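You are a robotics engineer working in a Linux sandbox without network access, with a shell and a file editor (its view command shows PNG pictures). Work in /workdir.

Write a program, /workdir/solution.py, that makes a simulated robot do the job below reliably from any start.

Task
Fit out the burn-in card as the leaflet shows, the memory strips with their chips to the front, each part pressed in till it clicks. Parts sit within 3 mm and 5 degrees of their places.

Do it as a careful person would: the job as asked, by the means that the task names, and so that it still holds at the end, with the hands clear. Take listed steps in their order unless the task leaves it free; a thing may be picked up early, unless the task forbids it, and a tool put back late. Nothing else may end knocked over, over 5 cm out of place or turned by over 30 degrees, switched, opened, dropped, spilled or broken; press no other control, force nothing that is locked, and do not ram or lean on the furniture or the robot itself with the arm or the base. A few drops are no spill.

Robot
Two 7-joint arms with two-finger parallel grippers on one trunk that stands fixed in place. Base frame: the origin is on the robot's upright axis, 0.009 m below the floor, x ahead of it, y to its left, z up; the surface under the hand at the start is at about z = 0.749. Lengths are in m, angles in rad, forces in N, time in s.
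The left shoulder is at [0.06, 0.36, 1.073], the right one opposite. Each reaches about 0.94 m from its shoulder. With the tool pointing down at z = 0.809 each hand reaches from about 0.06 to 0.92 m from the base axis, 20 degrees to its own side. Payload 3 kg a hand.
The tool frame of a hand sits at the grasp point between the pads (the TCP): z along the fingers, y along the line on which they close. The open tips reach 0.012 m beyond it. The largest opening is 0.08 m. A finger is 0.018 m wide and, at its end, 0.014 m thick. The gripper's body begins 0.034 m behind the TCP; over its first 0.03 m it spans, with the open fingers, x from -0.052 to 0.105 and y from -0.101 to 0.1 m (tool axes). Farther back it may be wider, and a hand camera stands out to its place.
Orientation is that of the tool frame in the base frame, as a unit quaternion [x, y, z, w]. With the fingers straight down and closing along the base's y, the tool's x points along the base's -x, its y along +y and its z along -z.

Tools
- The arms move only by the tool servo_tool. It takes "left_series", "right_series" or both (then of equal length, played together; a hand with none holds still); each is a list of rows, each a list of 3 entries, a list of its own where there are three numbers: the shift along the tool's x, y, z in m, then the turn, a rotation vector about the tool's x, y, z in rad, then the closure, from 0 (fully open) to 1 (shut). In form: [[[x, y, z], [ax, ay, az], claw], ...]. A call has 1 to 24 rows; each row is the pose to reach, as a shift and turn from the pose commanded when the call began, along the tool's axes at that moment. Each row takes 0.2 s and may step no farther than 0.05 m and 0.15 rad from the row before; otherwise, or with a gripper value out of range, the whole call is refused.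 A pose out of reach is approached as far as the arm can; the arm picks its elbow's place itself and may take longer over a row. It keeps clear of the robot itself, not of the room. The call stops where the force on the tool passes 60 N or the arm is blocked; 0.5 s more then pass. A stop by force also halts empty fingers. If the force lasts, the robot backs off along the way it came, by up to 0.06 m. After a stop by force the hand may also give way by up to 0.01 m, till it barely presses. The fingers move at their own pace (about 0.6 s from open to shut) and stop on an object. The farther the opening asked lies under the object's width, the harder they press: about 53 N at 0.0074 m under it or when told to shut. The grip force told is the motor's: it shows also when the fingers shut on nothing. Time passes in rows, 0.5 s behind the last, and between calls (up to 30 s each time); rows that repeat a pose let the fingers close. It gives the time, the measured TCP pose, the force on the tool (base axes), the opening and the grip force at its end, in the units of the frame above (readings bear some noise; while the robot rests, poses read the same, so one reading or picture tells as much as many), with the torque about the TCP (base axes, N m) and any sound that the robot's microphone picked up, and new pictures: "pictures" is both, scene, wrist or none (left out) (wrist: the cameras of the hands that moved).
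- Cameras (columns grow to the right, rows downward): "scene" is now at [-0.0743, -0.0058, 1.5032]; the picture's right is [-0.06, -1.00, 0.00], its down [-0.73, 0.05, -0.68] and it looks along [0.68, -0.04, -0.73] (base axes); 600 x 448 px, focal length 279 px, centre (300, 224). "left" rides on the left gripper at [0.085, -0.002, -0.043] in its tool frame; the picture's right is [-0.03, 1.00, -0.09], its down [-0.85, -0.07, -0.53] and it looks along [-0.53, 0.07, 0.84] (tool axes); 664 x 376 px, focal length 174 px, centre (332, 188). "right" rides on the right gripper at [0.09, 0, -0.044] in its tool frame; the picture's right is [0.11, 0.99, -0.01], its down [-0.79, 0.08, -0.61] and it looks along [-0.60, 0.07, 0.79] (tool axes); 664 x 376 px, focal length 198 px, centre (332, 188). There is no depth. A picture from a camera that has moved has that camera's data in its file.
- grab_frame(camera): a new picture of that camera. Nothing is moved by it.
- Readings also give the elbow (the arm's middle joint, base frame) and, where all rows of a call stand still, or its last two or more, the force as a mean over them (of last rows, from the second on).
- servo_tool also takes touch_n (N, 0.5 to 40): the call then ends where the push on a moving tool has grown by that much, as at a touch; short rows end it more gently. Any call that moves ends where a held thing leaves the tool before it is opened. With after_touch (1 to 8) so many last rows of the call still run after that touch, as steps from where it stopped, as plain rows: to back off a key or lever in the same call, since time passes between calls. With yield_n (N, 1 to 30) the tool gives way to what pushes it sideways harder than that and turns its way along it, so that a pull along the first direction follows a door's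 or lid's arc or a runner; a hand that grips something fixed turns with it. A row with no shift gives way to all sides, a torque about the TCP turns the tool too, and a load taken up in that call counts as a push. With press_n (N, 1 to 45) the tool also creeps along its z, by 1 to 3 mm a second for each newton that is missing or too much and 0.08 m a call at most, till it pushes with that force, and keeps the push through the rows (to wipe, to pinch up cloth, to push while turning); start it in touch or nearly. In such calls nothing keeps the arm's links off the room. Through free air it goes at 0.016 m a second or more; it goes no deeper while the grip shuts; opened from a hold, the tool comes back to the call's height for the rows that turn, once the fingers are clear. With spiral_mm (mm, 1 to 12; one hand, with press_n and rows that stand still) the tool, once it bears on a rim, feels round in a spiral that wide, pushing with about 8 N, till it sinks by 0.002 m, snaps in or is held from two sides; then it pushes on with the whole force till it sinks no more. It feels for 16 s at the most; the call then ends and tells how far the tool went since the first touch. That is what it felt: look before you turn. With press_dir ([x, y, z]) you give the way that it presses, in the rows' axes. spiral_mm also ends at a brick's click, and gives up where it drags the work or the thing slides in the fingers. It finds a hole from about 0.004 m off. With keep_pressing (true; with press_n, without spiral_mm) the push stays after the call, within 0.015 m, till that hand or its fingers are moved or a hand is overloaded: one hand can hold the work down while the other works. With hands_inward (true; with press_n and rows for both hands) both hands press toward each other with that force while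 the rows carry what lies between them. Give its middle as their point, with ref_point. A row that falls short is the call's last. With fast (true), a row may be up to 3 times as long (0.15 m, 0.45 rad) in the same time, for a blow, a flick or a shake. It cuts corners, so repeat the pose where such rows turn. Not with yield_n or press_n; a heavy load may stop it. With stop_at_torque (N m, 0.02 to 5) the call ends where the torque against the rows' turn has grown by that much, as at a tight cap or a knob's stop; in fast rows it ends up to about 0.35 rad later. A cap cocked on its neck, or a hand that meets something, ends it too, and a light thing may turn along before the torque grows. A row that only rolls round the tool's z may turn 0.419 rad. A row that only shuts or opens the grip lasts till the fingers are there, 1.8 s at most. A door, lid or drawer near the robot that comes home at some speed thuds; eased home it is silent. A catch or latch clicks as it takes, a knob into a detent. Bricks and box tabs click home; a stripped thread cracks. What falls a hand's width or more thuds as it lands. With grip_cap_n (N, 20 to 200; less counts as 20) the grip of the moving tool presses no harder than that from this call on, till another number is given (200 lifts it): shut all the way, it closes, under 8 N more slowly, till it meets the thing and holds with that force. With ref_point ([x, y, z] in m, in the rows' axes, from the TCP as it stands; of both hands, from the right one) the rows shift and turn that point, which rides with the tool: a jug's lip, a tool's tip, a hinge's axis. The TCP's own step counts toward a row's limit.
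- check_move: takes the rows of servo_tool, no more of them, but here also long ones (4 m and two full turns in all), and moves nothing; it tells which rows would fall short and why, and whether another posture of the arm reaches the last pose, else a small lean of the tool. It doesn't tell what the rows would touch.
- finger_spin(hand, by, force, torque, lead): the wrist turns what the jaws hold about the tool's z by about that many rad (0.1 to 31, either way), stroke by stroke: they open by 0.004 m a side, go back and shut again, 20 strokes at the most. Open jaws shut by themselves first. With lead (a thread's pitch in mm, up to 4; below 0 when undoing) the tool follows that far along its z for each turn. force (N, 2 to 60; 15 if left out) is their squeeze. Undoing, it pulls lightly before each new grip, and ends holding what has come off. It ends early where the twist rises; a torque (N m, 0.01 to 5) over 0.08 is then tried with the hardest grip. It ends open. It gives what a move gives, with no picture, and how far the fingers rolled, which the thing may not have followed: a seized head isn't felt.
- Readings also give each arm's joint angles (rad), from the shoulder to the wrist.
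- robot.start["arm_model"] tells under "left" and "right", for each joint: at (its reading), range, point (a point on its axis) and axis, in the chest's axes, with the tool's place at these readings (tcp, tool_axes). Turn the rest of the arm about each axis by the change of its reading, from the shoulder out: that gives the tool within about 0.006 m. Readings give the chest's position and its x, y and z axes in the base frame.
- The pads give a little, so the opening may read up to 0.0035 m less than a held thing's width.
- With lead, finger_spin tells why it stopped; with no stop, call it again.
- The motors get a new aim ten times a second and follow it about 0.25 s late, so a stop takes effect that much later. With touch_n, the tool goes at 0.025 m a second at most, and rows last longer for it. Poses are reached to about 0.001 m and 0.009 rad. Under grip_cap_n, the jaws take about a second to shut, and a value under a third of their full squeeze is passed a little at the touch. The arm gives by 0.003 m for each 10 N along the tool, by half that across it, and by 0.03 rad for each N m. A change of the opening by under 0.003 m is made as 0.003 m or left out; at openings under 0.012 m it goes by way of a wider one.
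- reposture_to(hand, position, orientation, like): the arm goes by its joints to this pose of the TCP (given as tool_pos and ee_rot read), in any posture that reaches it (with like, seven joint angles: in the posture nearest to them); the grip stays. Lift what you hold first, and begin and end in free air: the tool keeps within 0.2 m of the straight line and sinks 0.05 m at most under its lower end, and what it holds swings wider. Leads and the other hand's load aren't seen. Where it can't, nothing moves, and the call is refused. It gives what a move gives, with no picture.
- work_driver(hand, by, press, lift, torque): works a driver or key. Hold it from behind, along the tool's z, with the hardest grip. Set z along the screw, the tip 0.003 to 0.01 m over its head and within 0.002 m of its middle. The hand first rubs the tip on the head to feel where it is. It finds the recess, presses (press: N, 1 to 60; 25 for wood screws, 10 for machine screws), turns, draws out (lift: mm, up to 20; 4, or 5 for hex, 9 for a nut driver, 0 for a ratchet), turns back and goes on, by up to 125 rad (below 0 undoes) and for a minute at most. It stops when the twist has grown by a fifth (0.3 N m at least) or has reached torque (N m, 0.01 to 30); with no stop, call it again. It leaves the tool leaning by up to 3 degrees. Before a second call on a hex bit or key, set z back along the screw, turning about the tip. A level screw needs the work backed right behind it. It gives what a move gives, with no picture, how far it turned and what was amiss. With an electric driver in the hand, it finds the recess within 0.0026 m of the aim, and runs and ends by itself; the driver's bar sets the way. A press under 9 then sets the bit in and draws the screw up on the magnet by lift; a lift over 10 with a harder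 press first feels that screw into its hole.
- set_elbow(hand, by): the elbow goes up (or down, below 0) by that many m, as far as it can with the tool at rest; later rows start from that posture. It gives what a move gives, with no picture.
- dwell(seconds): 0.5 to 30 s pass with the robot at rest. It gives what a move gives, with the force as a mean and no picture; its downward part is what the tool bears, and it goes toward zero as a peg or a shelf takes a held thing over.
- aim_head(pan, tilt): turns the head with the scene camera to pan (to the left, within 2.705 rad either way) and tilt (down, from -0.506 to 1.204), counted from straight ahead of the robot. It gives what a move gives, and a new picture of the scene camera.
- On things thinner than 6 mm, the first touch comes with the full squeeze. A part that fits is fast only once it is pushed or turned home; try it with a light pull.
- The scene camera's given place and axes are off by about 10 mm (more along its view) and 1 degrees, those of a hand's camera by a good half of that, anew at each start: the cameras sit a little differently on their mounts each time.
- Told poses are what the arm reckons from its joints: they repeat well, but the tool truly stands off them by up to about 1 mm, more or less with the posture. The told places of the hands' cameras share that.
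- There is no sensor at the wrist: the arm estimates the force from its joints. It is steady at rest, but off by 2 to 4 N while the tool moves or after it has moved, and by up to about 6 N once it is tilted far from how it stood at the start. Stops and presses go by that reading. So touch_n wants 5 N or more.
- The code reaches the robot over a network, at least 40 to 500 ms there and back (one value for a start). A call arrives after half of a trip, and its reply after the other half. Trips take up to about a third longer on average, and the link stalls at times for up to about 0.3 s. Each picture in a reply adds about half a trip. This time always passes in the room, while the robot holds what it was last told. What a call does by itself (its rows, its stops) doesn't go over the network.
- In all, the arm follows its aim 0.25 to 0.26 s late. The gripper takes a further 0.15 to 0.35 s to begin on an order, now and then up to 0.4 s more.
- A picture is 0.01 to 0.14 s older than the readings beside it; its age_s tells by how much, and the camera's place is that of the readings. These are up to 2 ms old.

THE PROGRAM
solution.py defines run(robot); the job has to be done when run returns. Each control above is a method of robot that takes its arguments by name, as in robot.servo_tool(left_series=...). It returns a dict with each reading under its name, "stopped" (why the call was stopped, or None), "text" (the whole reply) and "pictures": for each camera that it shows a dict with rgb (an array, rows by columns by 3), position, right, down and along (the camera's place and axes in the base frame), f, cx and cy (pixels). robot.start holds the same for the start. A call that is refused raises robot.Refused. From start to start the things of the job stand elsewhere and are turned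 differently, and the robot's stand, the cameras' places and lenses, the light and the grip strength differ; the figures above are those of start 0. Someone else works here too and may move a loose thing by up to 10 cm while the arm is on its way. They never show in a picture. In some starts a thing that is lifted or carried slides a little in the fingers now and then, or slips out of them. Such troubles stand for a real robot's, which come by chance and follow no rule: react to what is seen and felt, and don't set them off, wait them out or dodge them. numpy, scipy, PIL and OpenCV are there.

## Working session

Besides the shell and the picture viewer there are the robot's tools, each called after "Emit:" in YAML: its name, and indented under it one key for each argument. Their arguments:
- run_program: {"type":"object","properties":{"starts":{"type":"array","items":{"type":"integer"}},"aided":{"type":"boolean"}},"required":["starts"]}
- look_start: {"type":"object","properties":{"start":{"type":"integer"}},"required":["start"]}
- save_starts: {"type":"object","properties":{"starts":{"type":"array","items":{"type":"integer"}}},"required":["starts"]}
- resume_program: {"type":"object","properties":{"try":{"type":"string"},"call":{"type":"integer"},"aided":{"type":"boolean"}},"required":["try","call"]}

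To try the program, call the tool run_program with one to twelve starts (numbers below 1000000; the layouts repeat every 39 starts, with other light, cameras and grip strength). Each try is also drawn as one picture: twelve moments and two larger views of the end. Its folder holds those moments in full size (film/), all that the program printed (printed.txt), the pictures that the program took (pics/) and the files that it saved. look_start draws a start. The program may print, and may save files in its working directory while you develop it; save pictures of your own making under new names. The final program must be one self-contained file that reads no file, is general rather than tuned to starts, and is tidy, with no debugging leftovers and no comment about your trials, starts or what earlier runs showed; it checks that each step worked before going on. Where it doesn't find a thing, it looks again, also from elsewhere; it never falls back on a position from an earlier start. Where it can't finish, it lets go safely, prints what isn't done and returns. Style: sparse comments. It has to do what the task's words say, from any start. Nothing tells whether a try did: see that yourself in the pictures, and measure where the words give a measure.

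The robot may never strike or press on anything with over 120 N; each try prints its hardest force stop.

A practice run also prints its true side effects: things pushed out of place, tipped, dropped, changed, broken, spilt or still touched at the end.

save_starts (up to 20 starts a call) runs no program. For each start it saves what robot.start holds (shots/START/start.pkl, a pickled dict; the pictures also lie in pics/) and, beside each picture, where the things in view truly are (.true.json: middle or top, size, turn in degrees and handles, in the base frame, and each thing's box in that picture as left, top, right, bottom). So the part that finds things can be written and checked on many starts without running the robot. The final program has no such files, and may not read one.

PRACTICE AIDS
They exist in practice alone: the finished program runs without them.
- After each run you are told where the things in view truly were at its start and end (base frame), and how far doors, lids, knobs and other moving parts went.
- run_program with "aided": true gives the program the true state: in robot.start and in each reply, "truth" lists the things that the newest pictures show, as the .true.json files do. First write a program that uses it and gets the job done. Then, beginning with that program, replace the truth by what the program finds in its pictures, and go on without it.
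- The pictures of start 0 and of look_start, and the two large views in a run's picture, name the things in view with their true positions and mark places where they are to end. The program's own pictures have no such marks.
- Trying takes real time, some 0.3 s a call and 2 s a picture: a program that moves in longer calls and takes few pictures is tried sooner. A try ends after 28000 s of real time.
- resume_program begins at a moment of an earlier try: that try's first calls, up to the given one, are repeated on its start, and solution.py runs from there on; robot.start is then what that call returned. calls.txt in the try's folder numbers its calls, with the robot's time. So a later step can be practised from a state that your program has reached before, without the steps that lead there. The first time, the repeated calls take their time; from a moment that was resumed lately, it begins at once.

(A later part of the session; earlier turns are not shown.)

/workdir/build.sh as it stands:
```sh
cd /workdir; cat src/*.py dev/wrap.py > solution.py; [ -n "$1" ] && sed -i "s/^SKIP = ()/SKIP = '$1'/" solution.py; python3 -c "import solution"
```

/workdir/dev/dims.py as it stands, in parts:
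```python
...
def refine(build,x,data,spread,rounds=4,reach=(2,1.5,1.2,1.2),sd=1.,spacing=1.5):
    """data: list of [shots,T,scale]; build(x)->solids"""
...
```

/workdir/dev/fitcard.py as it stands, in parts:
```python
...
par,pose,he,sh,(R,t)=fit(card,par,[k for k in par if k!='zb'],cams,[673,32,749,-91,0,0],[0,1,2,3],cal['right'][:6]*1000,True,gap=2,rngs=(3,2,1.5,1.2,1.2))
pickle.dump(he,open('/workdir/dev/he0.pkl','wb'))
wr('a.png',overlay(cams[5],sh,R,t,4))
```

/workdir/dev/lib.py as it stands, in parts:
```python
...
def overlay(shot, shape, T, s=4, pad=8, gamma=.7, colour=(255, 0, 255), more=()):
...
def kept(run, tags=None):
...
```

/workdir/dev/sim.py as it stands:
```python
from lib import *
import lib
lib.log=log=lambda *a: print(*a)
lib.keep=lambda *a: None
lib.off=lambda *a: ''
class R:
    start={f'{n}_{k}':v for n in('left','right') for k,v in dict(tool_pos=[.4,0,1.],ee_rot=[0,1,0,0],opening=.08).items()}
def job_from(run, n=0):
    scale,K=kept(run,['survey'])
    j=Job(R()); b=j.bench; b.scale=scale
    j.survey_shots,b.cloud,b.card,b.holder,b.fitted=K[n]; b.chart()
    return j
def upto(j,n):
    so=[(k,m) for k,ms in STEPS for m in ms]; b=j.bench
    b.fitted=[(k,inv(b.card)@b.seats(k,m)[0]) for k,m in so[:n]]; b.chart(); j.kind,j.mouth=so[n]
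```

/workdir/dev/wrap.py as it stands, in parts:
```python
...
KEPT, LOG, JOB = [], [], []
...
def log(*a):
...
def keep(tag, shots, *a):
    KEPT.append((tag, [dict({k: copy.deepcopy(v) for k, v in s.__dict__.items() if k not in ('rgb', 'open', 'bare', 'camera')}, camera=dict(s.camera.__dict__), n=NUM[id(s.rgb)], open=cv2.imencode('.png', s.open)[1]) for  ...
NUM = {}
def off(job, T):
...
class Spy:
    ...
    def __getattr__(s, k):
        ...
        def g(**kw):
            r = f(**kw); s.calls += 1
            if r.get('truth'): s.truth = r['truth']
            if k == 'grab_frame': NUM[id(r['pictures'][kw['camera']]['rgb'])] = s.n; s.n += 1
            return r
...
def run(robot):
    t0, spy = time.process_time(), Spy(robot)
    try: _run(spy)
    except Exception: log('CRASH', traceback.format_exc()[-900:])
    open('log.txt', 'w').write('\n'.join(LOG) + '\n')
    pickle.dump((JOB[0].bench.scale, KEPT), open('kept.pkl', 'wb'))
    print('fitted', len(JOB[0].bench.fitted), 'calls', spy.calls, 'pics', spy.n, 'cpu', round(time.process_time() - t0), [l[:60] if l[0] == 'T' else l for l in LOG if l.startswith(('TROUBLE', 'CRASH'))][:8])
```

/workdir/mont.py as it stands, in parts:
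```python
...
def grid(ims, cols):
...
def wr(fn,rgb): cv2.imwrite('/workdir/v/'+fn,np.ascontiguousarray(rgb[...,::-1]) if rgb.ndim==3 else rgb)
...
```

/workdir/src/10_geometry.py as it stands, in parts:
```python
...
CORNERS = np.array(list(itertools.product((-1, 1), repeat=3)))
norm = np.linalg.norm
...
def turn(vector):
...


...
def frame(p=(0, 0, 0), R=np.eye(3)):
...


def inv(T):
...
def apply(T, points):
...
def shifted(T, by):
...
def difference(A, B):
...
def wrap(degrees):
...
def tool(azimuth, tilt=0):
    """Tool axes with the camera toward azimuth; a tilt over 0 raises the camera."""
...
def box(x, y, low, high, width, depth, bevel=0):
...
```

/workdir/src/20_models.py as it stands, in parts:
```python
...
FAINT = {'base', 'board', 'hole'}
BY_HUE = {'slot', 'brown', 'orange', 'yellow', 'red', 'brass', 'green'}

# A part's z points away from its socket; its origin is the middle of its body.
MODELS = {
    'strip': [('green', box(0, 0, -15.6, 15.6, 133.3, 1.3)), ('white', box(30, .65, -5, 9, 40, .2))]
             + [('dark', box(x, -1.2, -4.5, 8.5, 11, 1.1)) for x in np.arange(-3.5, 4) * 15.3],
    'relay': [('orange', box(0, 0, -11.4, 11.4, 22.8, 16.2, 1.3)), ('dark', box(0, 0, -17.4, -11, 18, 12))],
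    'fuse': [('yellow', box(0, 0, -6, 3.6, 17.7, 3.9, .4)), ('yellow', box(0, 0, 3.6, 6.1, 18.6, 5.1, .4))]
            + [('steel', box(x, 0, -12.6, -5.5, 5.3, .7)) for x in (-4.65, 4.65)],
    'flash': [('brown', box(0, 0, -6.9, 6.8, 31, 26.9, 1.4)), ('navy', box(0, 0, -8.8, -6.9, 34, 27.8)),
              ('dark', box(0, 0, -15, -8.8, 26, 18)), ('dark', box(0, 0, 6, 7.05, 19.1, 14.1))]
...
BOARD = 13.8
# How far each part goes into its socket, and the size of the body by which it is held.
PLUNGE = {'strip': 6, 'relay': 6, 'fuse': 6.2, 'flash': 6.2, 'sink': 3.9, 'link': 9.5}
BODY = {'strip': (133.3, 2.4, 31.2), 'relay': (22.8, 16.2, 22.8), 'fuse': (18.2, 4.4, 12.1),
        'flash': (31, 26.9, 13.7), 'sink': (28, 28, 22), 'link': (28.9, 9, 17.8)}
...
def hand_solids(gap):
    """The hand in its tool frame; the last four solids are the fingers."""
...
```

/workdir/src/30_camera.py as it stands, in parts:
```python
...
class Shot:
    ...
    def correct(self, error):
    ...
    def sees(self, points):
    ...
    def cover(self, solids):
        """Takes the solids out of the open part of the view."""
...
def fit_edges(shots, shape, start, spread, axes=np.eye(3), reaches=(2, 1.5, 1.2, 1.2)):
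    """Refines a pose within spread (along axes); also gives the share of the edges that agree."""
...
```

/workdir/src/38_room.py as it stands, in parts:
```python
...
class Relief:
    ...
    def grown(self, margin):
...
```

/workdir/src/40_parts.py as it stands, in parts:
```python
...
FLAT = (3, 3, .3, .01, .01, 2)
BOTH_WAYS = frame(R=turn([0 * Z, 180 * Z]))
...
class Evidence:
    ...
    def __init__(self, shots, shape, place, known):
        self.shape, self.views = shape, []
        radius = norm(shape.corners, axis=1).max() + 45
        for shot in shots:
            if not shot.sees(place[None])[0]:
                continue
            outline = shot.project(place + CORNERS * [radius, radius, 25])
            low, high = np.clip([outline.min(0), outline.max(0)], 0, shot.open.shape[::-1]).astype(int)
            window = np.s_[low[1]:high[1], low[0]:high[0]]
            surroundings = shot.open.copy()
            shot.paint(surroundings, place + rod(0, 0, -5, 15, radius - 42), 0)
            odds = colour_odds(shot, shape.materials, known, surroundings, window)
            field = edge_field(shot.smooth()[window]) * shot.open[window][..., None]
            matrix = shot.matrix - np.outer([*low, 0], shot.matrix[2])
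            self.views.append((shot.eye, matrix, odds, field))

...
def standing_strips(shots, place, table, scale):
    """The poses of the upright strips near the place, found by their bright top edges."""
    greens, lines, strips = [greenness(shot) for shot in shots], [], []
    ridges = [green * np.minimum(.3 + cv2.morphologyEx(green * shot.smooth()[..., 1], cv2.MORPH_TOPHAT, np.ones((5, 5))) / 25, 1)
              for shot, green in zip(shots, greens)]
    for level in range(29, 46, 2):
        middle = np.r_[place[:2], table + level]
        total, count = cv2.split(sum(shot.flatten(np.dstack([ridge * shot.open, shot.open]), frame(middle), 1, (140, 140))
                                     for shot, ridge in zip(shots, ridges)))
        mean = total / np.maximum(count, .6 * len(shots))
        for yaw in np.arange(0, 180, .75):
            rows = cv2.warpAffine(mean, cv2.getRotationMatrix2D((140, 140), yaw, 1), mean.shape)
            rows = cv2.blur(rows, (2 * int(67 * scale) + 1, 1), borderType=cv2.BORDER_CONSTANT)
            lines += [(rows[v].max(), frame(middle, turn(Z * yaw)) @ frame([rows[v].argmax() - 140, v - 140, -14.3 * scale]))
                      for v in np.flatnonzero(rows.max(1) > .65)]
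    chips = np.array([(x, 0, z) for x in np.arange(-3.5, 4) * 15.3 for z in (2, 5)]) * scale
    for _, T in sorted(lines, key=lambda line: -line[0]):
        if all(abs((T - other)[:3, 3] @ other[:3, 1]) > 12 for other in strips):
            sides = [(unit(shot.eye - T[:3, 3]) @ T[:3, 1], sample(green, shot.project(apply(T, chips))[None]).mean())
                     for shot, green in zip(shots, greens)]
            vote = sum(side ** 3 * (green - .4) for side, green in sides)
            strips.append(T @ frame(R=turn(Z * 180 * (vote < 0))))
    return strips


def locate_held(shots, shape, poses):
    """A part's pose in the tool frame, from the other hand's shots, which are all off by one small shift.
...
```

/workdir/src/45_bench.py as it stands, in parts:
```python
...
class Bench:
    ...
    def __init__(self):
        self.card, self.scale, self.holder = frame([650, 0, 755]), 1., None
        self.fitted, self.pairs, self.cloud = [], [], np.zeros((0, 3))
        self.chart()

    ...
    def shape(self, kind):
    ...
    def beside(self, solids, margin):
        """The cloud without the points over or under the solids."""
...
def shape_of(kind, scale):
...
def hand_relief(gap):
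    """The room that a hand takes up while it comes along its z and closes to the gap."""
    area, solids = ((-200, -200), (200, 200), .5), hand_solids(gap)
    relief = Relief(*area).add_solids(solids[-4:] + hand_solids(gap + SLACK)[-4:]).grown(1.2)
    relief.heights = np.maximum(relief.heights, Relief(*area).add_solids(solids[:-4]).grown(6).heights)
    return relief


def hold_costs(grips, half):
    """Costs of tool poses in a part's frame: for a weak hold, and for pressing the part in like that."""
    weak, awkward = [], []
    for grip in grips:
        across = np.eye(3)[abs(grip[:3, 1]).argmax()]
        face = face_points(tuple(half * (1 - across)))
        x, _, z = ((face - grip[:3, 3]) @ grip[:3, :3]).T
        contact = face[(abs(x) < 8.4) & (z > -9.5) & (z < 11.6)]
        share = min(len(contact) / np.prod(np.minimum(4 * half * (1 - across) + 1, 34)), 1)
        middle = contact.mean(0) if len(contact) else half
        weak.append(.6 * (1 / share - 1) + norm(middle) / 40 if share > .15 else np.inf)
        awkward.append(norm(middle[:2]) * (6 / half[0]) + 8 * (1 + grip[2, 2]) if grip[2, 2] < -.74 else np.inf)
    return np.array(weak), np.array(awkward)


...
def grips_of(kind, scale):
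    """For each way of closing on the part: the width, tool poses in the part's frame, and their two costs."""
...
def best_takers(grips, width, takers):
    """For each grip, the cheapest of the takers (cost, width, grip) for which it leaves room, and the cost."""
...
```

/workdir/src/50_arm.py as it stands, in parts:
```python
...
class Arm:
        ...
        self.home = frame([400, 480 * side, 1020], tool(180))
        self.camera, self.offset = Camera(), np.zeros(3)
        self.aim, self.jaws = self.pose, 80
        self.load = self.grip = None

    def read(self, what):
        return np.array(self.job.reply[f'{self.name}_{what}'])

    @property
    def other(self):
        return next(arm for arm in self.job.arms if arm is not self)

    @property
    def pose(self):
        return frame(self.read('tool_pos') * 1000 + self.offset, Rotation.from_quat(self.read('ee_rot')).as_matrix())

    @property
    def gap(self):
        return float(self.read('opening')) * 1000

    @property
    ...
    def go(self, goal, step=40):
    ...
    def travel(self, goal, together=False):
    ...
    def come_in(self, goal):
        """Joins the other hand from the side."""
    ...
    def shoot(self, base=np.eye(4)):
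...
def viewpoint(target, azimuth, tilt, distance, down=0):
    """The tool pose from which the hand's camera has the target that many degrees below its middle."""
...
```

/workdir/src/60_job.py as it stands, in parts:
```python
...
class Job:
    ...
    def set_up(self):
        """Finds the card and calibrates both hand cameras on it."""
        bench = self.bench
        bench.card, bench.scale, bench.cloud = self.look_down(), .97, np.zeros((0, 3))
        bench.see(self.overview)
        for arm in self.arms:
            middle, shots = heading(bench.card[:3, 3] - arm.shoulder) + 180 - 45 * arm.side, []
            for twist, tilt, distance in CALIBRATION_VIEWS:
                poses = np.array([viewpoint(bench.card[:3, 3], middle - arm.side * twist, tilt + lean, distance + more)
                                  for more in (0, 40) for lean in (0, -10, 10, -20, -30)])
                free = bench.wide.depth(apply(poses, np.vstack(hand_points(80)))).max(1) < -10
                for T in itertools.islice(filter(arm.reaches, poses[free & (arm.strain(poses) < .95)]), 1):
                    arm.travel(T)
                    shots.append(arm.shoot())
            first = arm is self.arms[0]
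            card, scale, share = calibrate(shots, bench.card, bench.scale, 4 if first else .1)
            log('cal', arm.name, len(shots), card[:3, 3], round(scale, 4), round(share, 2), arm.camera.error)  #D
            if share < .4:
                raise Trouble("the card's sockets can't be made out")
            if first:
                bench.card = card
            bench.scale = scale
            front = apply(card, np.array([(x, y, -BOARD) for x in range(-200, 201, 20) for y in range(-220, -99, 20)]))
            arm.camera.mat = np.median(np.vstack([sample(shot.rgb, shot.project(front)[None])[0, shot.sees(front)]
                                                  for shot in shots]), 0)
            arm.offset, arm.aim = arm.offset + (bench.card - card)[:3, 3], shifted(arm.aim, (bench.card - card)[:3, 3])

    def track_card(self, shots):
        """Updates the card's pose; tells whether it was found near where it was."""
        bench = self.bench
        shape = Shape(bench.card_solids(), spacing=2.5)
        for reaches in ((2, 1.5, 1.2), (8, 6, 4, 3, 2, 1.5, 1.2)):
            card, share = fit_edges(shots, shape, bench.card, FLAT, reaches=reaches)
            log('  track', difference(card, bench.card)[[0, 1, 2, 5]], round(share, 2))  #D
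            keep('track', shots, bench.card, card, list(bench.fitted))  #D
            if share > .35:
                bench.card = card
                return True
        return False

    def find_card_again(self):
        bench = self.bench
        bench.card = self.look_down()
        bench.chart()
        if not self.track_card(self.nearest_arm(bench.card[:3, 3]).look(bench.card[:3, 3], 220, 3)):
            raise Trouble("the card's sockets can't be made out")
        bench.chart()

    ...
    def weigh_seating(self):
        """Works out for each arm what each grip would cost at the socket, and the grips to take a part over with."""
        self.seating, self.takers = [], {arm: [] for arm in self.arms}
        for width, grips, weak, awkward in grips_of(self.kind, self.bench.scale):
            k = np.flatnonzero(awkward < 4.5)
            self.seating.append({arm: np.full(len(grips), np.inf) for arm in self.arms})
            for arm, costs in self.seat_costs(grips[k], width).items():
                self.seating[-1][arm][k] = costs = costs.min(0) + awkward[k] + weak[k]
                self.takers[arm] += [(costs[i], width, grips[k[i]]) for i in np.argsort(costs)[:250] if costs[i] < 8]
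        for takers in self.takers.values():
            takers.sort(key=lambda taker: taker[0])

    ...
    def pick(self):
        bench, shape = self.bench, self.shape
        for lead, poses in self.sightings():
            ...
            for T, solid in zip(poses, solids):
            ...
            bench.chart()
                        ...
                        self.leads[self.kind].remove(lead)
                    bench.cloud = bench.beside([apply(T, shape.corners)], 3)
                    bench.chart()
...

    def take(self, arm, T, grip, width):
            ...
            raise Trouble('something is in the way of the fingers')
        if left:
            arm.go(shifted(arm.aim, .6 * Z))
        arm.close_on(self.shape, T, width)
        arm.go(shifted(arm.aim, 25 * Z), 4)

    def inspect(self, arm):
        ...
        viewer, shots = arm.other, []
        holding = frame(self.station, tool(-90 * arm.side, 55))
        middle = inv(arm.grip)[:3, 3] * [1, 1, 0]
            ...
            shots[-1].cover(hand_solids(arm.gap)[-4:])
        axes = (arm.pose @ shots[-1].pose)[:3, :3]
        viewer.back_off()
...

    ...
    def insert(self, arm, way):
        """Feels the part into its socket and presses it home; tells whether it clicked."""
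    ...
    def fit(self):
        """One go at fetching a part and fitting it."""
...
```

```bash
cd /workdir && cat > dev/t.py <<'E'
from sim import *
j=job_from(0)
upto(j,5); j.weigh_seating()
arm=j.arms[0]
w,grips,weak,awk=grips_of('fuse',j.bench.scale)[0]
k=np.flatnonzero((grips[:,1,2]<-.9)&(grips[:,0,1]>0)&(abs(grips[:,1,3]-11)<1.5))
for ww in (4,18):
    tk=[t for t in j.takers[arm] if round(t[1])==ww]
    c,ch=best_takers(grips[k],w,tk)
    for i,a,b in zip(k,c,ch):
        if a<9: print(ww,grips[i,:3,3].round(1),grips[i,:3,2].round(2),'weak',round(weak[i],1),'->',round(a,1),tk[b][2][:3,3].round(1),tk[b][2][:3,2].round(2))
E
cd dev && python3 t.py
```

```text
4 [ 0.  10.3 -5.9] [ 0.   -0.98  0.17] weak 0.7 -> 4.1 [ 1.2  0.  15. ] [-0.34  0.   -0.94]
4 [  0.   11.4 -10.1] [ 0.   -0.98  0.17] weak 3.4 -> 1.9 [ 0.   0.  14.5] [ 0.  0. -1.]
4 [ 0.   9.6 -9.8] [ 0.   -0.98  0.17] weak 1.3 -> 1.9 [ 0.   0.  14.5] [ 0.  0. -1.]
4 [  0.   11.2 -10. ] [ 0. -1.  0.] weak 2.8 -> 1.7 [ 0.   0.  14.5] [ 0.  0. -1.]
4 [  0.  10. -10.] [ 0. -1.  0.] weak 1.8 -> 1.7 [ 0.   0.  14.5] [ 0.  0. -1.]
18 [  0.   11.4 -10.1] [ 0.   -0.98  0.17] weak 3.4 -> 2.2 [ 0.   0.  14.5] [ 0.  0. -1.]
18 [  0.   11.2 -10. ] [ 0. -1.  0.] weak 2.8 -> 1.3 [ 0.  0. 13.] [ 0.  0. -1.]
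18 [  0.  10. -10.] [ 0. -1.  0.] weak 1.8 -> 1.3 [ 0.  0. 13.] [ 0.  0. -1.]
18 [ 0.  11.6 -8.1] [ 0.   -0.98 -0.17] weak 2.0 -> 1.6 [ 0.  -2.3 12.8] [ 0.    0.17 -0.98]
18 [ 0.   9.6 -8.5] [ 0.   -0.98 -0.17] weak 1.3 -> 1.6 [ 0.  -2.3 12.8] [ 0.    0.17 -0.98]
18 [  0.   10.  -10.4] [ 0.   -0.98 -0.17] weak 2.7 -> 1.0 [ 0.  -1.9 11. ] [ 0.    0.17 -0.98]
18 [ 0.  10.9 -6.7] [ 0.   -0.94 -0.34] weak 1.4 -> 2.1 [ 0.  -4.4 12.2] [ 0.    0.34 -0.94]
18 [ 0.  11.6 -8.5] [ 0.   -0.94 -0.34] weak 3.3 -> 1.6 [ 0.  -2.3 12.8] [ 0.    0.17 -0.98]
```

```bash
cd /workdir && grep -n "confirm" runs/015_start0/log.txt | head -4; python3 - <<'E'
import re
def sub(f, a, b, n=1):
    s=open(f).read(); assert s.count(a)>=1, (f,a); open(f,'w').write(s.replace(a,b) if n==0 else s.replace(a,b,n))
open('dev/ed.py','w').write('''def sub(f, a, b):
    import glob
    f = glob.glob(f'/workdir/src/{f}*')[0]
    s = open(f).read(); assert s.count(a) == 1, (f, s.count(a), a); open(f, 'w').write(s.replace(a, b))
def between(f, a, b, new):
    import glob
    f = glob.glob(f'/workdir/src/{f}*')[0]
    s = open(f).read(); assert s.count(a) == 1, (f, s.count(a), a)
    i = s.index(a); k = s.index(b, i + 1) if b else len(s)
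    open(f, 'w').write(s[:i] + new + s[k:])
''')
E
cat > /tmp/e.py <<'E'
import sys; sys.path.insert(0,'/workdir/dev')
from ed import *
sub('45', ".grown(6).heights)", ".grown(4).heights)")
sub('45', """        middle = contact.mean(0) if len(contact) else half
""", """        middle, extent = (contact.mean(0), norm(contact.std(0)) + .1) if len(contact) else (half, .1)
""")
sub('45', "awkward.append(norm(middle[:2]) * (6 / half[0]) + 8 * (1 + grip[2, 2]) if grip[2, 2] < -.74 else np.inf)",
 "awkward.append(6 * norm(middle[:2]) / half[0] + 4 / extent + 8 * (1 + grip[2, 2]) if grip[2, 2] < -.74 else np.inf)")
sub('45', """        self.card, self.scale, self.holder = frame([650, 0, 755]), 1., None
""", """        self.card, self.table, self.scale, self.holder = frame([650, 0, 755]), 755 - BOARD, 1., None
""")
sub('45', """    @property
    def table(self):
        return self.card[2, 3] - BOARD * self.scale

""", "")
sub('20', "PLUNGE = {'strip': 6,", "PLUNGE = {'strip': 6.8,")
sub('40', """            if not shot.sees(place[None])[0]:
                continue
""", """            if not shot.sees(place + 25 * CORNERS).any():
                continue
""")
sub('60', """                bench.card = card
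            bench.scale = scale
""", """                bench.card, bench.table = card, card[2, 3] - BOARD * scale
            bench.scale = scale
""")
between('60', "        for reaches in ((2, 1.5, 1.2), (8,", "    def find_card_again", """        start = frame([*bench.card[:2, 3], bench.table + BOARD * bench.scale], bench.card[:3, :3])
        fits = [fit_edges(shots, shape, start, FLAT, reaches=(8, 6, 4, 3, 2, 2, 1.5, 1.2)[skip:]) for skip in (0, 2, 4)]
        card, share = max(fits, key=lambda fit: fit[1])
        log('  track', difference(card, bench.card)[[0, 1, 2, 5]], np.round([s for _, s in fits], 2))  #D
        keep('track', shots, bench.card, card, list(bench.fitted))  #D
        if share > .35:
            bench.card = card
        return share > .35

""")
sub('60', "awkward < 4.5", "awkward < 5.5")
sub('60', "bench.cloud = bench.beside([apply(T, shape.corners)], 3)", "bench.cloud = bench.beside([apply(T, shape.corners)], margin)")
sub('60', """        if left:
            arm.go(shifted(arm.aim, .6 * Z))
""", """        if left:
            arm.go(shifted(arm.aim, (max((arm.pose - arm.aim)[2, 3], 0) + .6) * Z))
""")
between('60', "        holding = frame(self.station, tool(-90", "        axes = (arm.pose @ shots[-1].pose)", """        holding = frame(self.station, tool(-90 * arm.side, 70))
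        middle = inv(arm.grip)[:3, 3] * [1, 1, 0]
        eye = apply(holding, np.array([115, 0, 70] if self.kind == 'strip' else [78, 0, 56]))
        fingers = hand_solids(arm.gap)[-4:]
        for roll in (-40, 20, 90, 145, 195):
            pose = holding @ frame(R=turn(Z * roll * arm.side)) @ frame(-middle)
            if shots:
                arm.go(pose)
            else:
                arm.travel(pose)
                viewer.jaws = 80
                viewer.come_in(viewpoint(eye, 90 * arm.side, 60, 0))
            shots.append(viewer.shoot(inv(arm.pose)))
            shots[-1].cover([solid for solid in fingers if shots[-1].eye[1] * np.sign(solid[0, 1]) > arm.gap / 2])
""")
E
python3 /tmp/e.py && sh build.sh
```

```text
7:  confirm [0.4 -0.27 0.02 0.12] 0.65
21:  confirm [0.22 0.14 0.01 -0.64] 0.59
35:  confirm [0.1 -0.64 0.03 -0.14] 0.61
49:  confirm [0.27 0.01 0.03 -0.11] 0.66
```

Emit:
run_program:
  starts: [0]
  aided: true

```text
start 0: the program ran to its end; ended at 940 s after 529 calls; force stops 0; side effects: bi fuse1 is still touched; picture: runs/016_start0/film.png
truly, at the start (base frame, m): memory strip middle [0.664, 0.273, 0.771], turned -159.0 degrees; memory strip middle [0.672, 0.25, 0.771], turned -159.0 degrees; memory strip middle [0.681, 0.228, 0.771], turned -159.0 degrees; memory strip middle [0.689, 0.206, 0.771], turned -159.0 degrees; flash carrier middle [0.51, -0.148, 0.76], turned 131.0 degrees; flash carrier middle [0.805, -0.007, 0.76], turned 112.0 degrees; heat sink middle [0.514, 0.044, 0.76], turned 142.0 degrees; orange relay middle [0.557, -0.293, 0.757], turned -146.0 degrees; blade fuse middle [0.63, -0.255, 0.751], turned -171.0 degrees; blade fuse middle [0.473, -0.03, 0.751], turned 144.0 degrees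; bias link middle [0.778, -0.24, 0.754], turned 98.0 degrees; bias link middle [0.612, -0.144, 0.76], turned 146.0 degrees; cube sensor middle [0.583, 0.339, 0.767], turned -82.0 degrees; round sensor middle [0.575, 0.392, 0.77], turned -82.0 degrees; clamp thumb nut middle [0.642, 0.345, 0.764], turned -82.0 degrees; memory strip holder middle [0.677, 0.238, 0.757], turned -69.0 degrees
truly, at the end (base frame, m): memory strip middle [0.743, 0.054, 0.78], turned -91.0 degrees; memory strip middle [0.694, 0.055, 0.78], turned -91.0 degrees; memory strip middle [0.669, 0.055, 0.78], turned -91.0 degrees; memory strip middle [0.718, 0.055, 0.78], turned -91.0 degrees; flash carrier middle [0.51, -0.148, 0.76], turned 131.0 degrees; flash carrier middle [0.805, -0.007, 0.76], turned 112.0 degrees; heat sink middle [0.514, 0.044, 0.76], turned 142.0 degrees; orange relay middle [0.733, -0.05, 0.779], turned 89.0 degrees; blade fuse middle [0.63, -0.255, 0.751], turned -171.0 degrees; blade fuse middle [0.449, -0.03, 0.793], turned -126.0 degrees; bias link middle [0.778, -0.24, 0.754], turned 98.0 degrees; bias link middle [0.612, -0.144, 0.76], turned 146.0 degrees; burn-in card middle [0.674, 0.032, 0.766], turned -91.0 degrees; plug holder middle [0.701, -0.143, 0.757], turned -92.0 degrees; socket thumb nut middle [0.598, -0.46, 0.809], turned -82.0 degrees; socket thumb nut middle [0.608, -0.531, 0.809], turned -82.0 degrees
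fitted 5 calls 529 pics 142 cpu 55 ["TROUBLE it can't be fitted as it is held", 'CRASH n\n    job.fit()\n    ~~~~~~~^^\n  File "solution.py", line 1523, in fit\n    arm = self.hand_over(arm, mismatch)\n  File "solution.py", line 1421, in hand_over\n    raise Trouble("it can\'t be fitted as it is held")\n<run_path>.Trouble: it can\'t be fitted as it is held\n\nDuring handling of the above exception, another exception occurred:\n\nTraceback (most recent call last):\n  File "solution.py", line 1601, in run\n    try: _run(spy)\n         ~~~~^^^^^\n  File "solution.py", line 1560, in run\n    job.free_hands()\n    ~~~~~~~~~~~~~~^^\n  File "solution.py", line 1535, in free_hands\n    self.put_down(arm)\n    ~~~~~~~~~~~~~^^^^^\n  File "solution.py", line 1463, in put_down\n    arm.travel(shifted(poses[costs.argmin()], 25 * Z))\n    ~~~~~~~~~~^^^^^^^^^^^^^^^^^^^^^^^^^^^^^^^^^^^^^^^^\n  File "solution.py", line 1035, in travel\n    raise Trouble(\'the arm was held up\')\n<run_path>.Trouble: the arm was held up\n']
```

```bash
cd /workdir && grep -v "push\|heard\|down\|confirm" runs/016_start0/log.txt | cut -c1-260 | head -90
```

```text
card like 0.7
cal right 10 [673.34 32.85 763.68] 0.998 0.71 [-7.64 -1.83 13.14 -0.32 0.22 -0.38]
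cal left 10 [673.15 33.36 763.18] 0.9978 0.7 [-5.46 0.04 -7.31 -0.06 -0.4 -0.12]
strip (-22, 70) t 119.7
holder [700.92 -143.15 750.15] 0.61 22
  pick left 0.8 w 2 tilt 0 grip [-0. 0. 8.] off [1.2 0.4 0.4] yaw 0 tilt 3/0
  closed 2.4 2.2 53.2 [1.2 0.1 1.6]
  held left [0.7 0.7 -1.9 0.9 -0.2 -0.2] 0.74 [0.1 -0.4 1.] off [0.2 -1.5 -1.] yaw -0 tilt 70/70
  seat cost [0.51]
  track [-0.52 -0.52 0.12 0.1] [0.63 0.63 0.63]
  track [0.02 0.15 0.08 0.01] [0.67 0.67 0.66]
  touch (0, 0) [-0.6 0.1 6.8 -0.2 -0. 0.] [-1.2 1.3 0.] off [0.1 0.3 -2.5] yaw -0 tilt 3/0
  touch (1.2, 0) [0.1 -0.3 9.4 -0.1 0.1 0.2] [-3. 3.5 0.8] off [-0.6 -0.3 -2.1] yaw -1 tilt 2/0
  touch (-1.2, 0) [0. 0.7 1.3 -0.1 -0.1 0.] [0.4 -1.7 2.5] off [-0.5 -0.3 -2.] yaw -0 tilt 3/0
  pressed True [0. 0.7 1.3 -0.3 -0.2 0.]
  fitted off [0.6 0.4 -0.7] yaw -0 tilt 0/0
strip (-22, 45) t 310.4
  pick left 0.9 w 2 tilt 0 grip [0. -0. 8.] off [-1. 0.1 2.4] yaw -1 tilt 3/0
  closed 2.4 2.0 53.1 [2.2 0.4 3.8]
  held left [-0.7 0.6 -3.9 -0.4 -0.4 -0.2] 0.69 [0.2 -0.5 1.1] off [-0.2 -0.7 -1.2] yaw 0 tilt 71/71
  seat cost [0.69]
  track [0.62 0.3 -0.36 0.09] [0.59 0.58 0.58]
  track [0.22 0.05 0.45 -0.02] [0.62 0.62 0.63]
  touch (0, 0) [-0.2 0.1 1.9 0.3 0.2 -0.2] [-3.5 1.6 4.4] off [-0.1 0.6 -1.7] yaw -0 tilt 1/0
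  pressed True [-0.2 -0. 1.4 -0.2 0.2 -0.1]
  fitted off [-0.3 0.7 -0.8] yaw -0 tilt 1/0
strip (-22, 20) t 405.1
  pick left 3.1 w 2 tilt 10 grip [2.26 -0. 12.8] off [0.4 0.8 0.4] yaw 0 tilt 0/0
  closed 2.4 1.7 53.2 [-0.2 0.8 -0.7]
  held left [1. 0.5 -1.5 0. -0.6 -0.] 0.73 [-0.1 -0.5 1.2] off [0.1 -0.7 -0.4] yaw 1 tilt 80/80
  seat cost [0.95]
  track [0.15 0.03 -0.16 0.08] [0.64 0.64 0.64]
  track [0.31 0.1 0.06 -0.05] [0.58 0.59 0.58]
  touch (0, 0) [-0.2 -0. 1.5 -0.1 0.2 -0.2] [-3.8 1.2 1.4] off [0.5 0.3 -1.3] yaw -0 tilt 1/0
  pressed True [-0.2 0.5 0.7 -0.3 0.2 -0.1]
  fitted off [0.2 0.3 -0.7] yaw -0 tilt 0/0
strip (-22, -5) t 503.0
  pick left 2.9 w 2 tilt 10 grip [2.78 -0. 15.76] off [0.8 0.2 0.4] yaw 0 tilt 3/0
  closed 2.4 1.7 52.8 [1.8 0. 0.7]
  held left [1.1 1. -1.5 1.3 -0.4 0.1] 0.75 [0. -0.3 0.9] off [0.3 -1.3 -1.2] yaw 1 tilt 80/80
  seat cost [1.]
  track [0.14 0.21 -0.22 0.03] [0.61 0.62 0.61]
  track [-0.02 -0.16 0.21 -0.01] [0.57 0.56 0.57]
  touch (0, 0) [-0.2 0.2 1.4 -0.3 0.1 0.] [-3.6 -0.6 4.8] off [-0.8 -0.1 -2.1] yaw -0 tilt 2/0
  pressed True [-0.6 0.2 1.3 -0.4 -0.2 0.1]
  fitted off [0. 0. -0.7] yaw -0 tilt 1/0
relay (83, 60) t 604.3
leads [([555.0, -291.0], 0.79), ([808.0, -2.0], 0.36), ([632.0, -323.0], 0.25), ([633.0, -251.0], 0.27), ([511.0, -148.0], 0.43)]
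  locate [554.76 -290.6 757.04] 0.82 off [0.6 0.1 -0.] yaw 0 tilt 90/90
  pick right 5.8 w 23 tilt 10 grip [-0. 6.49 -9.27] off [0.6 0.1 -0.] yaw 0 tilt 90/90
  closed 22.7 21.8 52.8 [0.9 -0.2 0.1]
  held right [0.6 0. -1.2 0. -0.7 0.2] 0.88 [-0.3 -0.2 -0.4] off [0. 1.4 0.2] yaw -0 tilt 33/33
  seat cost [inf inf]
  handover 2.2 w 16 [1.74 0. 9.85] [-0.17 0. -0.98]
  closed 16.2 15.1 53.5 [1.1 -0.1 0.9]
  held left [0.3 0.2 -0.3 0.9 -0.7 -0.7] 0.84 [0.1 0. -0.1] off [0.3 0.6 -0.1] yaw -0 tilt 60/60
  seat cost [inf 1.04]
  track [-0.49 1.02 -0.06 0.08] [0.64 0.64 0.63]
  track [-0.07 0.02 0.1 -0.] [0.59 0.59 0.59]
  touch (0, 0) [1.6 0.9 4.1 -0.1 -0. 0.3] [0.8 0.7 1.4] off [-0.5 0.4 0.3] yaw -1 tilt 1/0
  pressed True [0.3 0. -0.6 -0.1 0.2 0.1]
  fitted off [0.1 -0.7 -0.6] yaw -1 tilt 0/0
fuse (83, 22) t 776.7
leads [([475.0, -28.0], 0.82), ([629.0, -253.0], 0.76), ([597.0, -139.0], 0.25), ([771.0, -229.0], 0.36), ([630.0, -313.0], 0.25)]
  locate [474.71 -28.32 751.39] 0.8 off [0.2 0.9 -0.2] yaw 0 tilt 87/86
  pick right 7.8 w 18 tilt 4 grip [0. -11.2 -10.] off [0.2 0.9 -0.2] yaw 0 tilt 87/86
  closed 18.2 16.5 53.0 [0.7 -0.1 0.]
  held right [0.9 -0.3 -1.2 -0.3 -1.1 0.5] 0.79 [-0.3 -0. -0.1] off [0. 1.1 -0.3] yaw -0 tilt 25/24
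  seat cost [inf inf]
  handover 4.2 w 18 [0. 0. 14.5] [0. 0. -1.]
  closed 18.2 17.4 52.6 [-3.9 1.1 -0.3]
  held left [1.1 -0. -0.3 -0.6 -2.9 -0.7] 0.78 [0.1 0.1 -0.2] off [-0.2 0.8 0.4] yaw -1 tilt 71/73
  seat cost [2.19 2.36]
check 6 [664. 49. -101.] left hand would fall short: row 5, 6 (row 5: joint 1, 2 at its end (1 is at the shoulder); short by 0.025 m and 0.192 rad; another
check 6 [679. 57. 75.] left hand would fall short: row 5, 6 (row 5: joint 1, 2 at its end (1 is at the shoulder); short by 0.029 m and 0.279 rad; another
TROUBLE it can't be fitted as it is held
! left [450. -43. 796.] None ['left hand out of reach, approached as far as the arm can: row 22 (row 22: joint 1, 2 at its end (1 is at the shoulder); short by 0.007 m and 0.105 rad)']
! left [449. -45. 793.] None ['left hand out of reach, approached as far as the arm can: row 2 (row 2: joint 1, 2 at its end (1 is at the shoulder); short by 0.004 m and 0.07 rad)']
! left [449. -45. 793.] None ['left hand out of reach, approached as far as the arm can: row 2 (row 2: joint 1, 2 at its end (1 is at the shoulder); short by 0.006 m and 0.087 rad)']
CRASH n
    job.fit()
    ~~~~~~~^^
  File "solution.py", line 1523, in fit
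    arm = self.hand_over(arm, mismatch)
  File "solution.py", line 1421, in hand_over
    raise Trouble("it can't be fitted as it is held")
<run_path>.Trouble: it can't be fitted as it is held

During handling of the above exception, another exception occurred:
```

```bash
cd /workdir && cat dev/dims.py; head -c 600 runs/016_start0/calls.txt; cat > dev/t.py <<'E'
from lib import *
scale,K=kept(0,['held'])
shots,kind,T=K[0]
sh=shape_of(kind,scale)
T,share,x=locate_held(shots,sh,T@BOTH_WAYS[:1]); print(share,x)
wr('a.png',grid([overlay(shots[2],sh,T,5),overlay(shots[0],sh,T,4)],1))
E
cd dev && python3 t.py
```

```text
from lib import *
def refine(build,x,data,spread,rounds=4,reach=(2,1.5,1.2,1.2),sd=1.,spacing=1.5):
    """data: list of [shots,T,scale]; build(x)->solids"""
    x=np.array(x,float); x0=x.copy()
    for it in range(rounds):
        sol=build(x); sh=Shape(sol,spacing=spacing)
        C=sh.corners; dC=np.array([np.vstack([p for _,p in build(x+e*.01)])-C for e in np.eye(len(x))])/.01
        own=np.concatenate([[i]*len(p) for i,(_,p) in enumerate(sol)]); D={}
        for p,al in zip(sh.edge,sh.along):
            t=(C-p)@al; on=norm(C-p-t[:,None]*al,axis=1)<1e-6
            for o in set(own[on]):
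                a=np.flatnonzero(on&(own==o)&(t<0)); b=np.flatnonzero(on&(own==o)&(t>0))
                if len(a) and len(b): a,b=a[0],b[0]; w=-t[a]/(t[b]-t[a]); D[p.tobytes()]=dC[:,a]*(1-w)+dC[:,b]*w
        A=np.eye(len(x))/sd**2; g=(x-x0)/sd**2; shares=[]
        for e in data:
            S,T,sc=e; K=np.diag([sc]*3+[1])
            M=[match_edges(s,sh,T@K,reach[min(it,3)]) for s in S]
            v,_=solve(lambda v:misses(S,M,nudged(T,v),sc),np.zeros(6),0,spread,.4); T=e[1]=nudged(T,v)
            r=misses(S,M,T,sc); shares.append(agreement(r,M))
            dP=[np.array([D[p.tobytes()] for p in m[0]]).reshape(-1,len(x),3) for m in M]
            J=np.array([(misses(S,[(m[0]+q[:,k]*.01,)+m[1:] for m,q in zip(M,dP)],T,sc)-r)/.01 for k in range(len(x))]).T
            P=np.array([(misses(S,M,nudged(T,u*.01),sc)-r)/.01 for u in np.eye(6)]).T
            w=1/(1+(r/.4)**2)[:,None]
            Q=(J*w).T@P@inv((P*w).T@P+np.diag(np.power(spread,-2.)))
            A+=(J*w).T@J-Q@(P*w).T@J; g+=(J*w).T@r-Q@(P*w).T@r
        x=x-1.3*np.linalg.solve(A,g); print(round(np.mean(shares),3),x)
    return x
1 2.9 s servo_tool
2 6.2 s servo_tool
3 6.3 s grab_frame
4 7.7 s servo_tool
5 7.8 s grab_frame
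6 11.0 s servo_tool
7 11.1 s grab_frame
8 12.5 s servo_tool
9 12.7 s grab_frame
10 16.8 s servo_tool
11 19.1 s servo_tool
12 19.2 s grab_frame
13 20.6 s servo_tool
14 20.8 s grab_frame
15 24.5 s servo_tool
16 24.7 s grab_frame
17 26.1 s servo_tool
18 26.2 s grab_frame
19 30.7 s check_move
20 34.1 s servo_tool
21 38.6 s servo_tool
22 38.8 s grab_frame
23 39.0 s check_move
24 41.7 s servo_tool
25 41.9 s grab_frame
26 42.1 s check_move
27 46.9 s servo_tool
28 47.0 s grab_frame
29 47.3 s check_move
30 490.7425925925925926 [ 0.21  0.01 -0.99]
```

View /workdir/v/a.png

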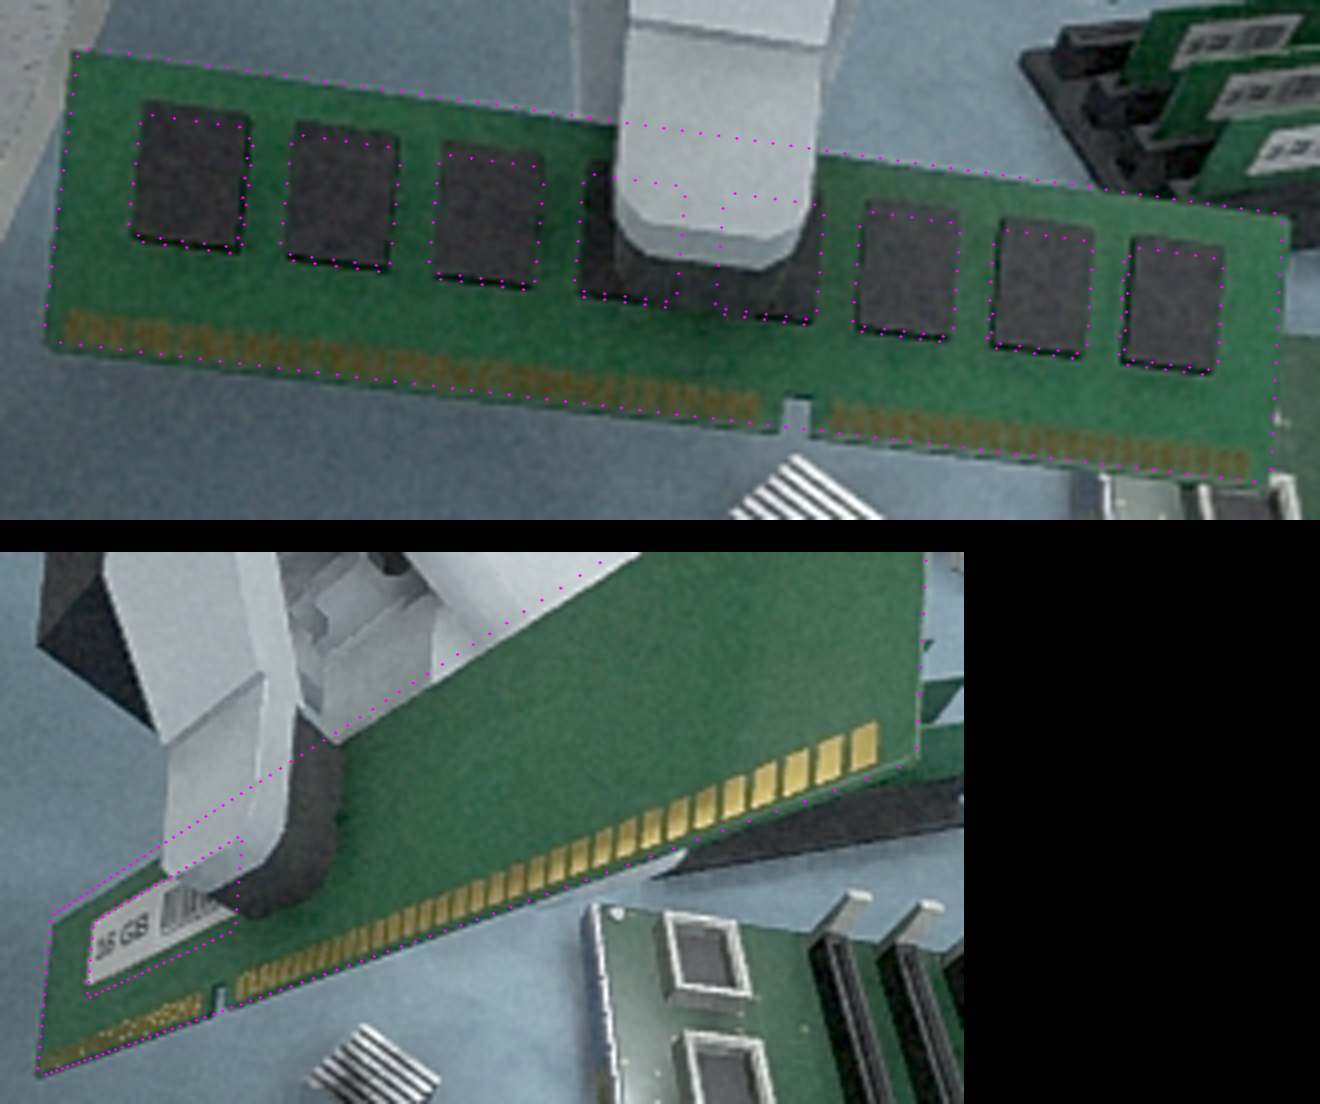

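```bash
cd /workdir && cat > dev/t.py <<'E'
from dims import *
scale,K=kept(0,['held'])
def data(kind):
    D=[]
    for shots,k,T in K:
        if k!=kind: continue
        T,share,x=locate_held(shots,shape_of(kind,scale),T@BOTH_WAYS[:1])
        for s in shots: s.correct(s.camera.error)
        D.append([shots,T,scale])
    return D
def strip(x):
    L,H,t,c0,c1,cw,p,ct,lx,lw,l0,l1,cx=x
    return [('green', box(0, 0, -H, H, L, t)), ('white', box(lx, t/2, l0, l1, lw, .2))]+[('dark', box(xx+cx, -t/2-ct/2, c0,c1, cw, ct)) for xx in np.arange(-3.5, 4) * p]
D=data('strip'); T0=[d[1] for d in D]
refine(strip,[133.3,15.6,1.3,-4.5,8.5,11,15.3,1.1,30,40,-5,9,0],D,[2,2,2,3,3,3],rounds=7,reach=(3,2,1.5,1.2),spacing=2)
for d,T in zip(D,T0): print(difference(d[1],T), d[1][:3,3])
def fuse(x):
    w,t,z0,z1,hw,ht,bx,bw,bz,bt=x
    return [('yellow', box(0, 0, z0, z1, w, t, .4)), ('yellow', box(0, 0, z1, 6.1, hw, ht, .4))]+ [('steel', box(s*bx, 0, bz, -5.5, bw, bt)) for s in (-1, 1)]
D=data('fuse'); T0=[d[1] for d in D]
refine(fuse,[17.7,3.9,-6,3.6,18.6,5.1,4.65,5.3,-12.6,.7],D,[2,2,2,3,3,3],rounds=6,spacing=.8,sd=.5)
for d,T in zip(D,T0): print(difference(d[1],T), d[1][:3,3])
sh=shape_of('fuse',scale)
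wr('a.png',grid([overlay(s,sh,d[1],4,pad=12) for d in D for s in d[0]],5))
E
cd dev && python3 t.py
```

```text
0.418 [132.97  15.12   1.27  -4.25   9.97  10.83  15.2    1.05  30.79  40.17  -3.22   9.77   0.  ]
0.603 [132.84  14.98   1.22  -4.17  10.05  10.7   15.15   1.14  30.84  40.28  -2.59   9.96  -0.01]
0.702 [132.79  14.93   1.18  -4.13  10.06  10.61  15.13   1.21  30.93  40.31  -2.47  10.05  -0.03]
0.75 [132.74  14.91   1.13  -4.11  10.04  10.52  15.12   1.28  31.01  40.36  -2.38  10.13  -0.05]
0.773 [132.7   14.89   1.14  -4.1   10.    10.45  15.12   1.33  31.05  40.41  -2.32  10.16  -0.07]
0.781 [132.67  14.88   1.15  -4.1    9.96  10.39  15.12   1.36  31.07  40.43  -2.27  10.18  -0.08]
0.778 [132.67  14.88   1.16  -4.11   9.95  10.36  15.12   1.38  31.06  40.49  -2.25  10.17  -0.1 ]
[ 0.15 -0.18  0.84 -2.51 -0.02 -0.02] [0.12 0.59 6.88]
[ 0.26  0.11  0.72 -1.32  0.2   0.26] [-1.53  0.67  6.37]
[-0.07 -0.04  0.76 -0.27  0.48  0.02] [ 0.67  0.49 12.6 ]
[ 0.03 -0.13  0.72 -2.02  0.27 -0.1 ] [ 0.66  0.84 14.99]
0.567 [ 17.72   4.06  -6.11   3.33  18.62   4.85   4.63   5.32 -12.8    0.82]
0.629 [ 17.71   4.11  -6.18   3.17  18.64   4.64   4.62   5.3  -12.9    0.97]
0.671 [ 17.64   4.11  -6.24   3.06  18.68   4.5    4.6    5.3  -12.96   1.04]
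0.709 [ 17.57   4.08  -6.24   3.02  18.69   4.45   4.6    5.29 -12.96   1.08]
0.701 [ 17.54   4.04  -6.25   3.01  18.69   4.45   4.59   5.29 -12.94   1.1 ]
0.722 [ 17.54   4.01  -6.23   3.02  18.68   4.46   4.59   5.29 -12.93   1.11]
[-0.47  0.18 -0.    0.01  0.69  0.18] [-10.13  -0.1    9.62]
[-0.2   0.   -0.31 -0.33  1.29 -0.62] [-0.26 -0.02 13.33]
```

View /workdir/v/a.png

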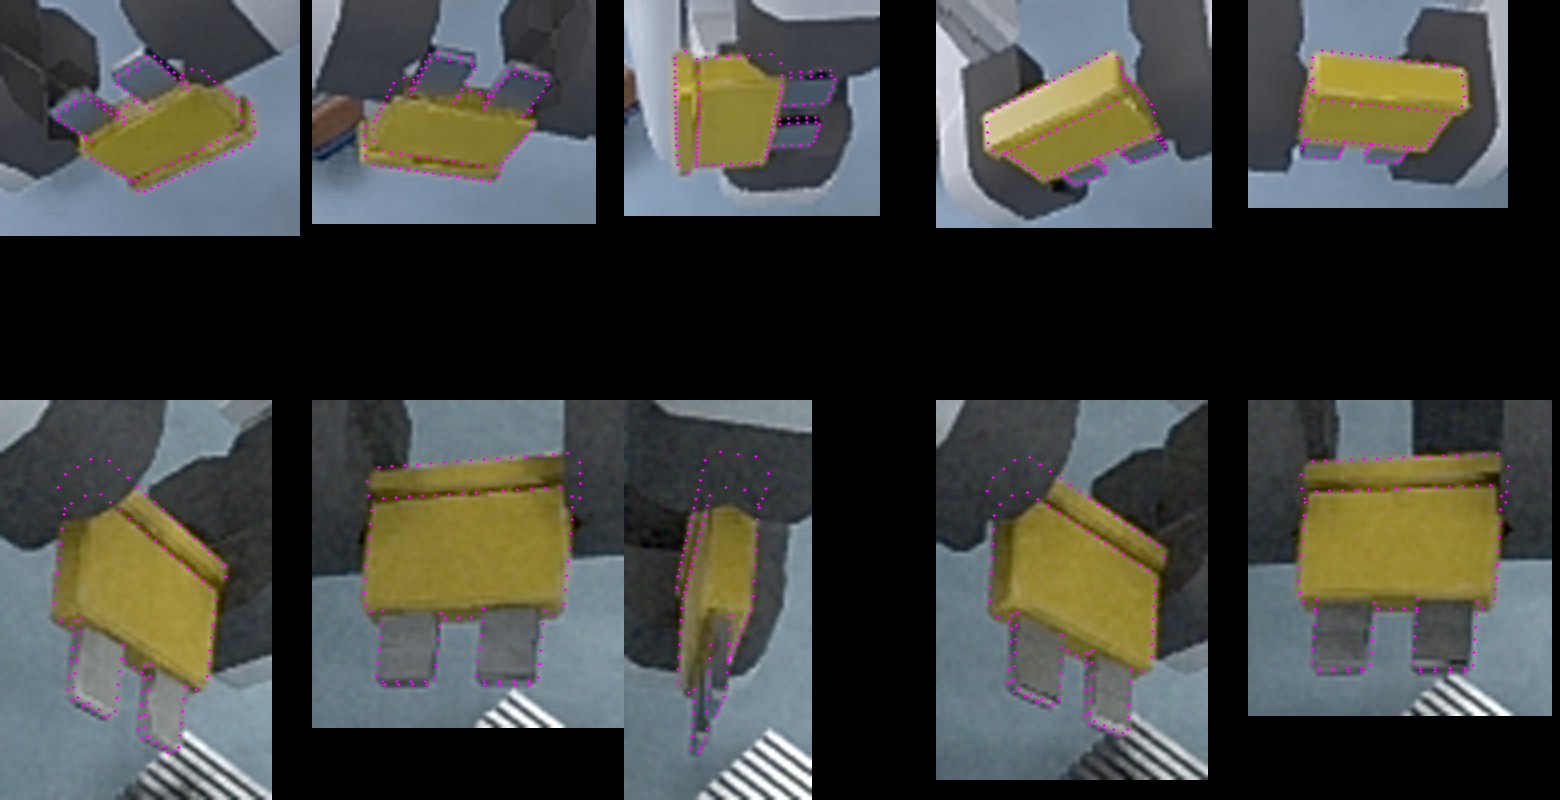

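```bash
cd /workdir && cat > /tmp/e.py <<'E'
import sys; sys.path.insert(0,'/workdir/dev')
from ed import *
between('20', "    'strip': [('green'", "    'relay': [", """    'strip': [('green', box(0, 0, -15, 15, 132.8, 1.2)), ('white', box(31, .6, -2.3, 10.2, 40.5, .2))]
             + [('dark', box(x, -1.25, -4.1, 10, 10.4, 1.3)) for x in CHIPS],
""")
sub('20', "# A part's z points away", "CHIPS = np.arange(-3.5, 4) * 15.12\n\n# A part's z points away")
sub('20', "BY_HUE = {'slot', 'brown', 'orange', 'yellow', 'red', 'brass', 'green'}\n\n", "BY_HUE = {'slot', 'brown', 'orange', 'yellow', 'red', 'brass', 'green'}\n")
sub('20', "'strip': (133.3, 2.4, 31.2)", "'strip': (132.8, 2.4, 30)")
between('20', "    'fuse': [('yellow'", "    'flash': [", """    'fuse': [('yellow', box(0, 0, -6.1, 3.3, 17.6, 4, .4)), ('yellow', box(0, 0, 3.3, 6.1, 18.6, 4.9, .4))]
            + [('steel', box(x, 0, -12.8, -5.5, 5.3, .8)) for x in (-4.6, 4.6)],
""")
sub('20', "'fuse': 6.2,", "'fuse': 6.5,")
sub('40', "for x in np.arange(-3.5, 4) * 15.3 for", "for x in CHIPS for")
sub('40', "-14.3 * scale", "-14 * scale")
sub('45', ".grown(4).heights)", ".grown(2.5).heights)")
s=open('dev/wrap.py').read()
s=s.replace("            if r.get('truth')","            if 'left_elbow' in r: Q.append((s.calls, len(LOG), r['time_s'], *[np.r_[r[n + '_joint angles'], r[n + '_elbow'], r[n + '_tool_pos'], r[n + '_ee_rot'], r[n + '_opening'], r[n + '_ft_force']] for n in ('right', 'left')]))\n            if r.get('truth')").replace("NUM = {}","NUM, Q = {}, []").replace("    pickle.dump((JOB","    pickle.dump(Q, open('q.pkl', 'wb'))\n    pickle.dump((JOB").replace("l[:60] if l[0] == 'T' else l for","l[8:50] if l[0] == 'T' else l[-200:] for")
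open('dev/wrap.py','w').write(s)
E
python3 /tmp/e.py && sh build.sh "flash sink link"
```

```text
(no output)
```

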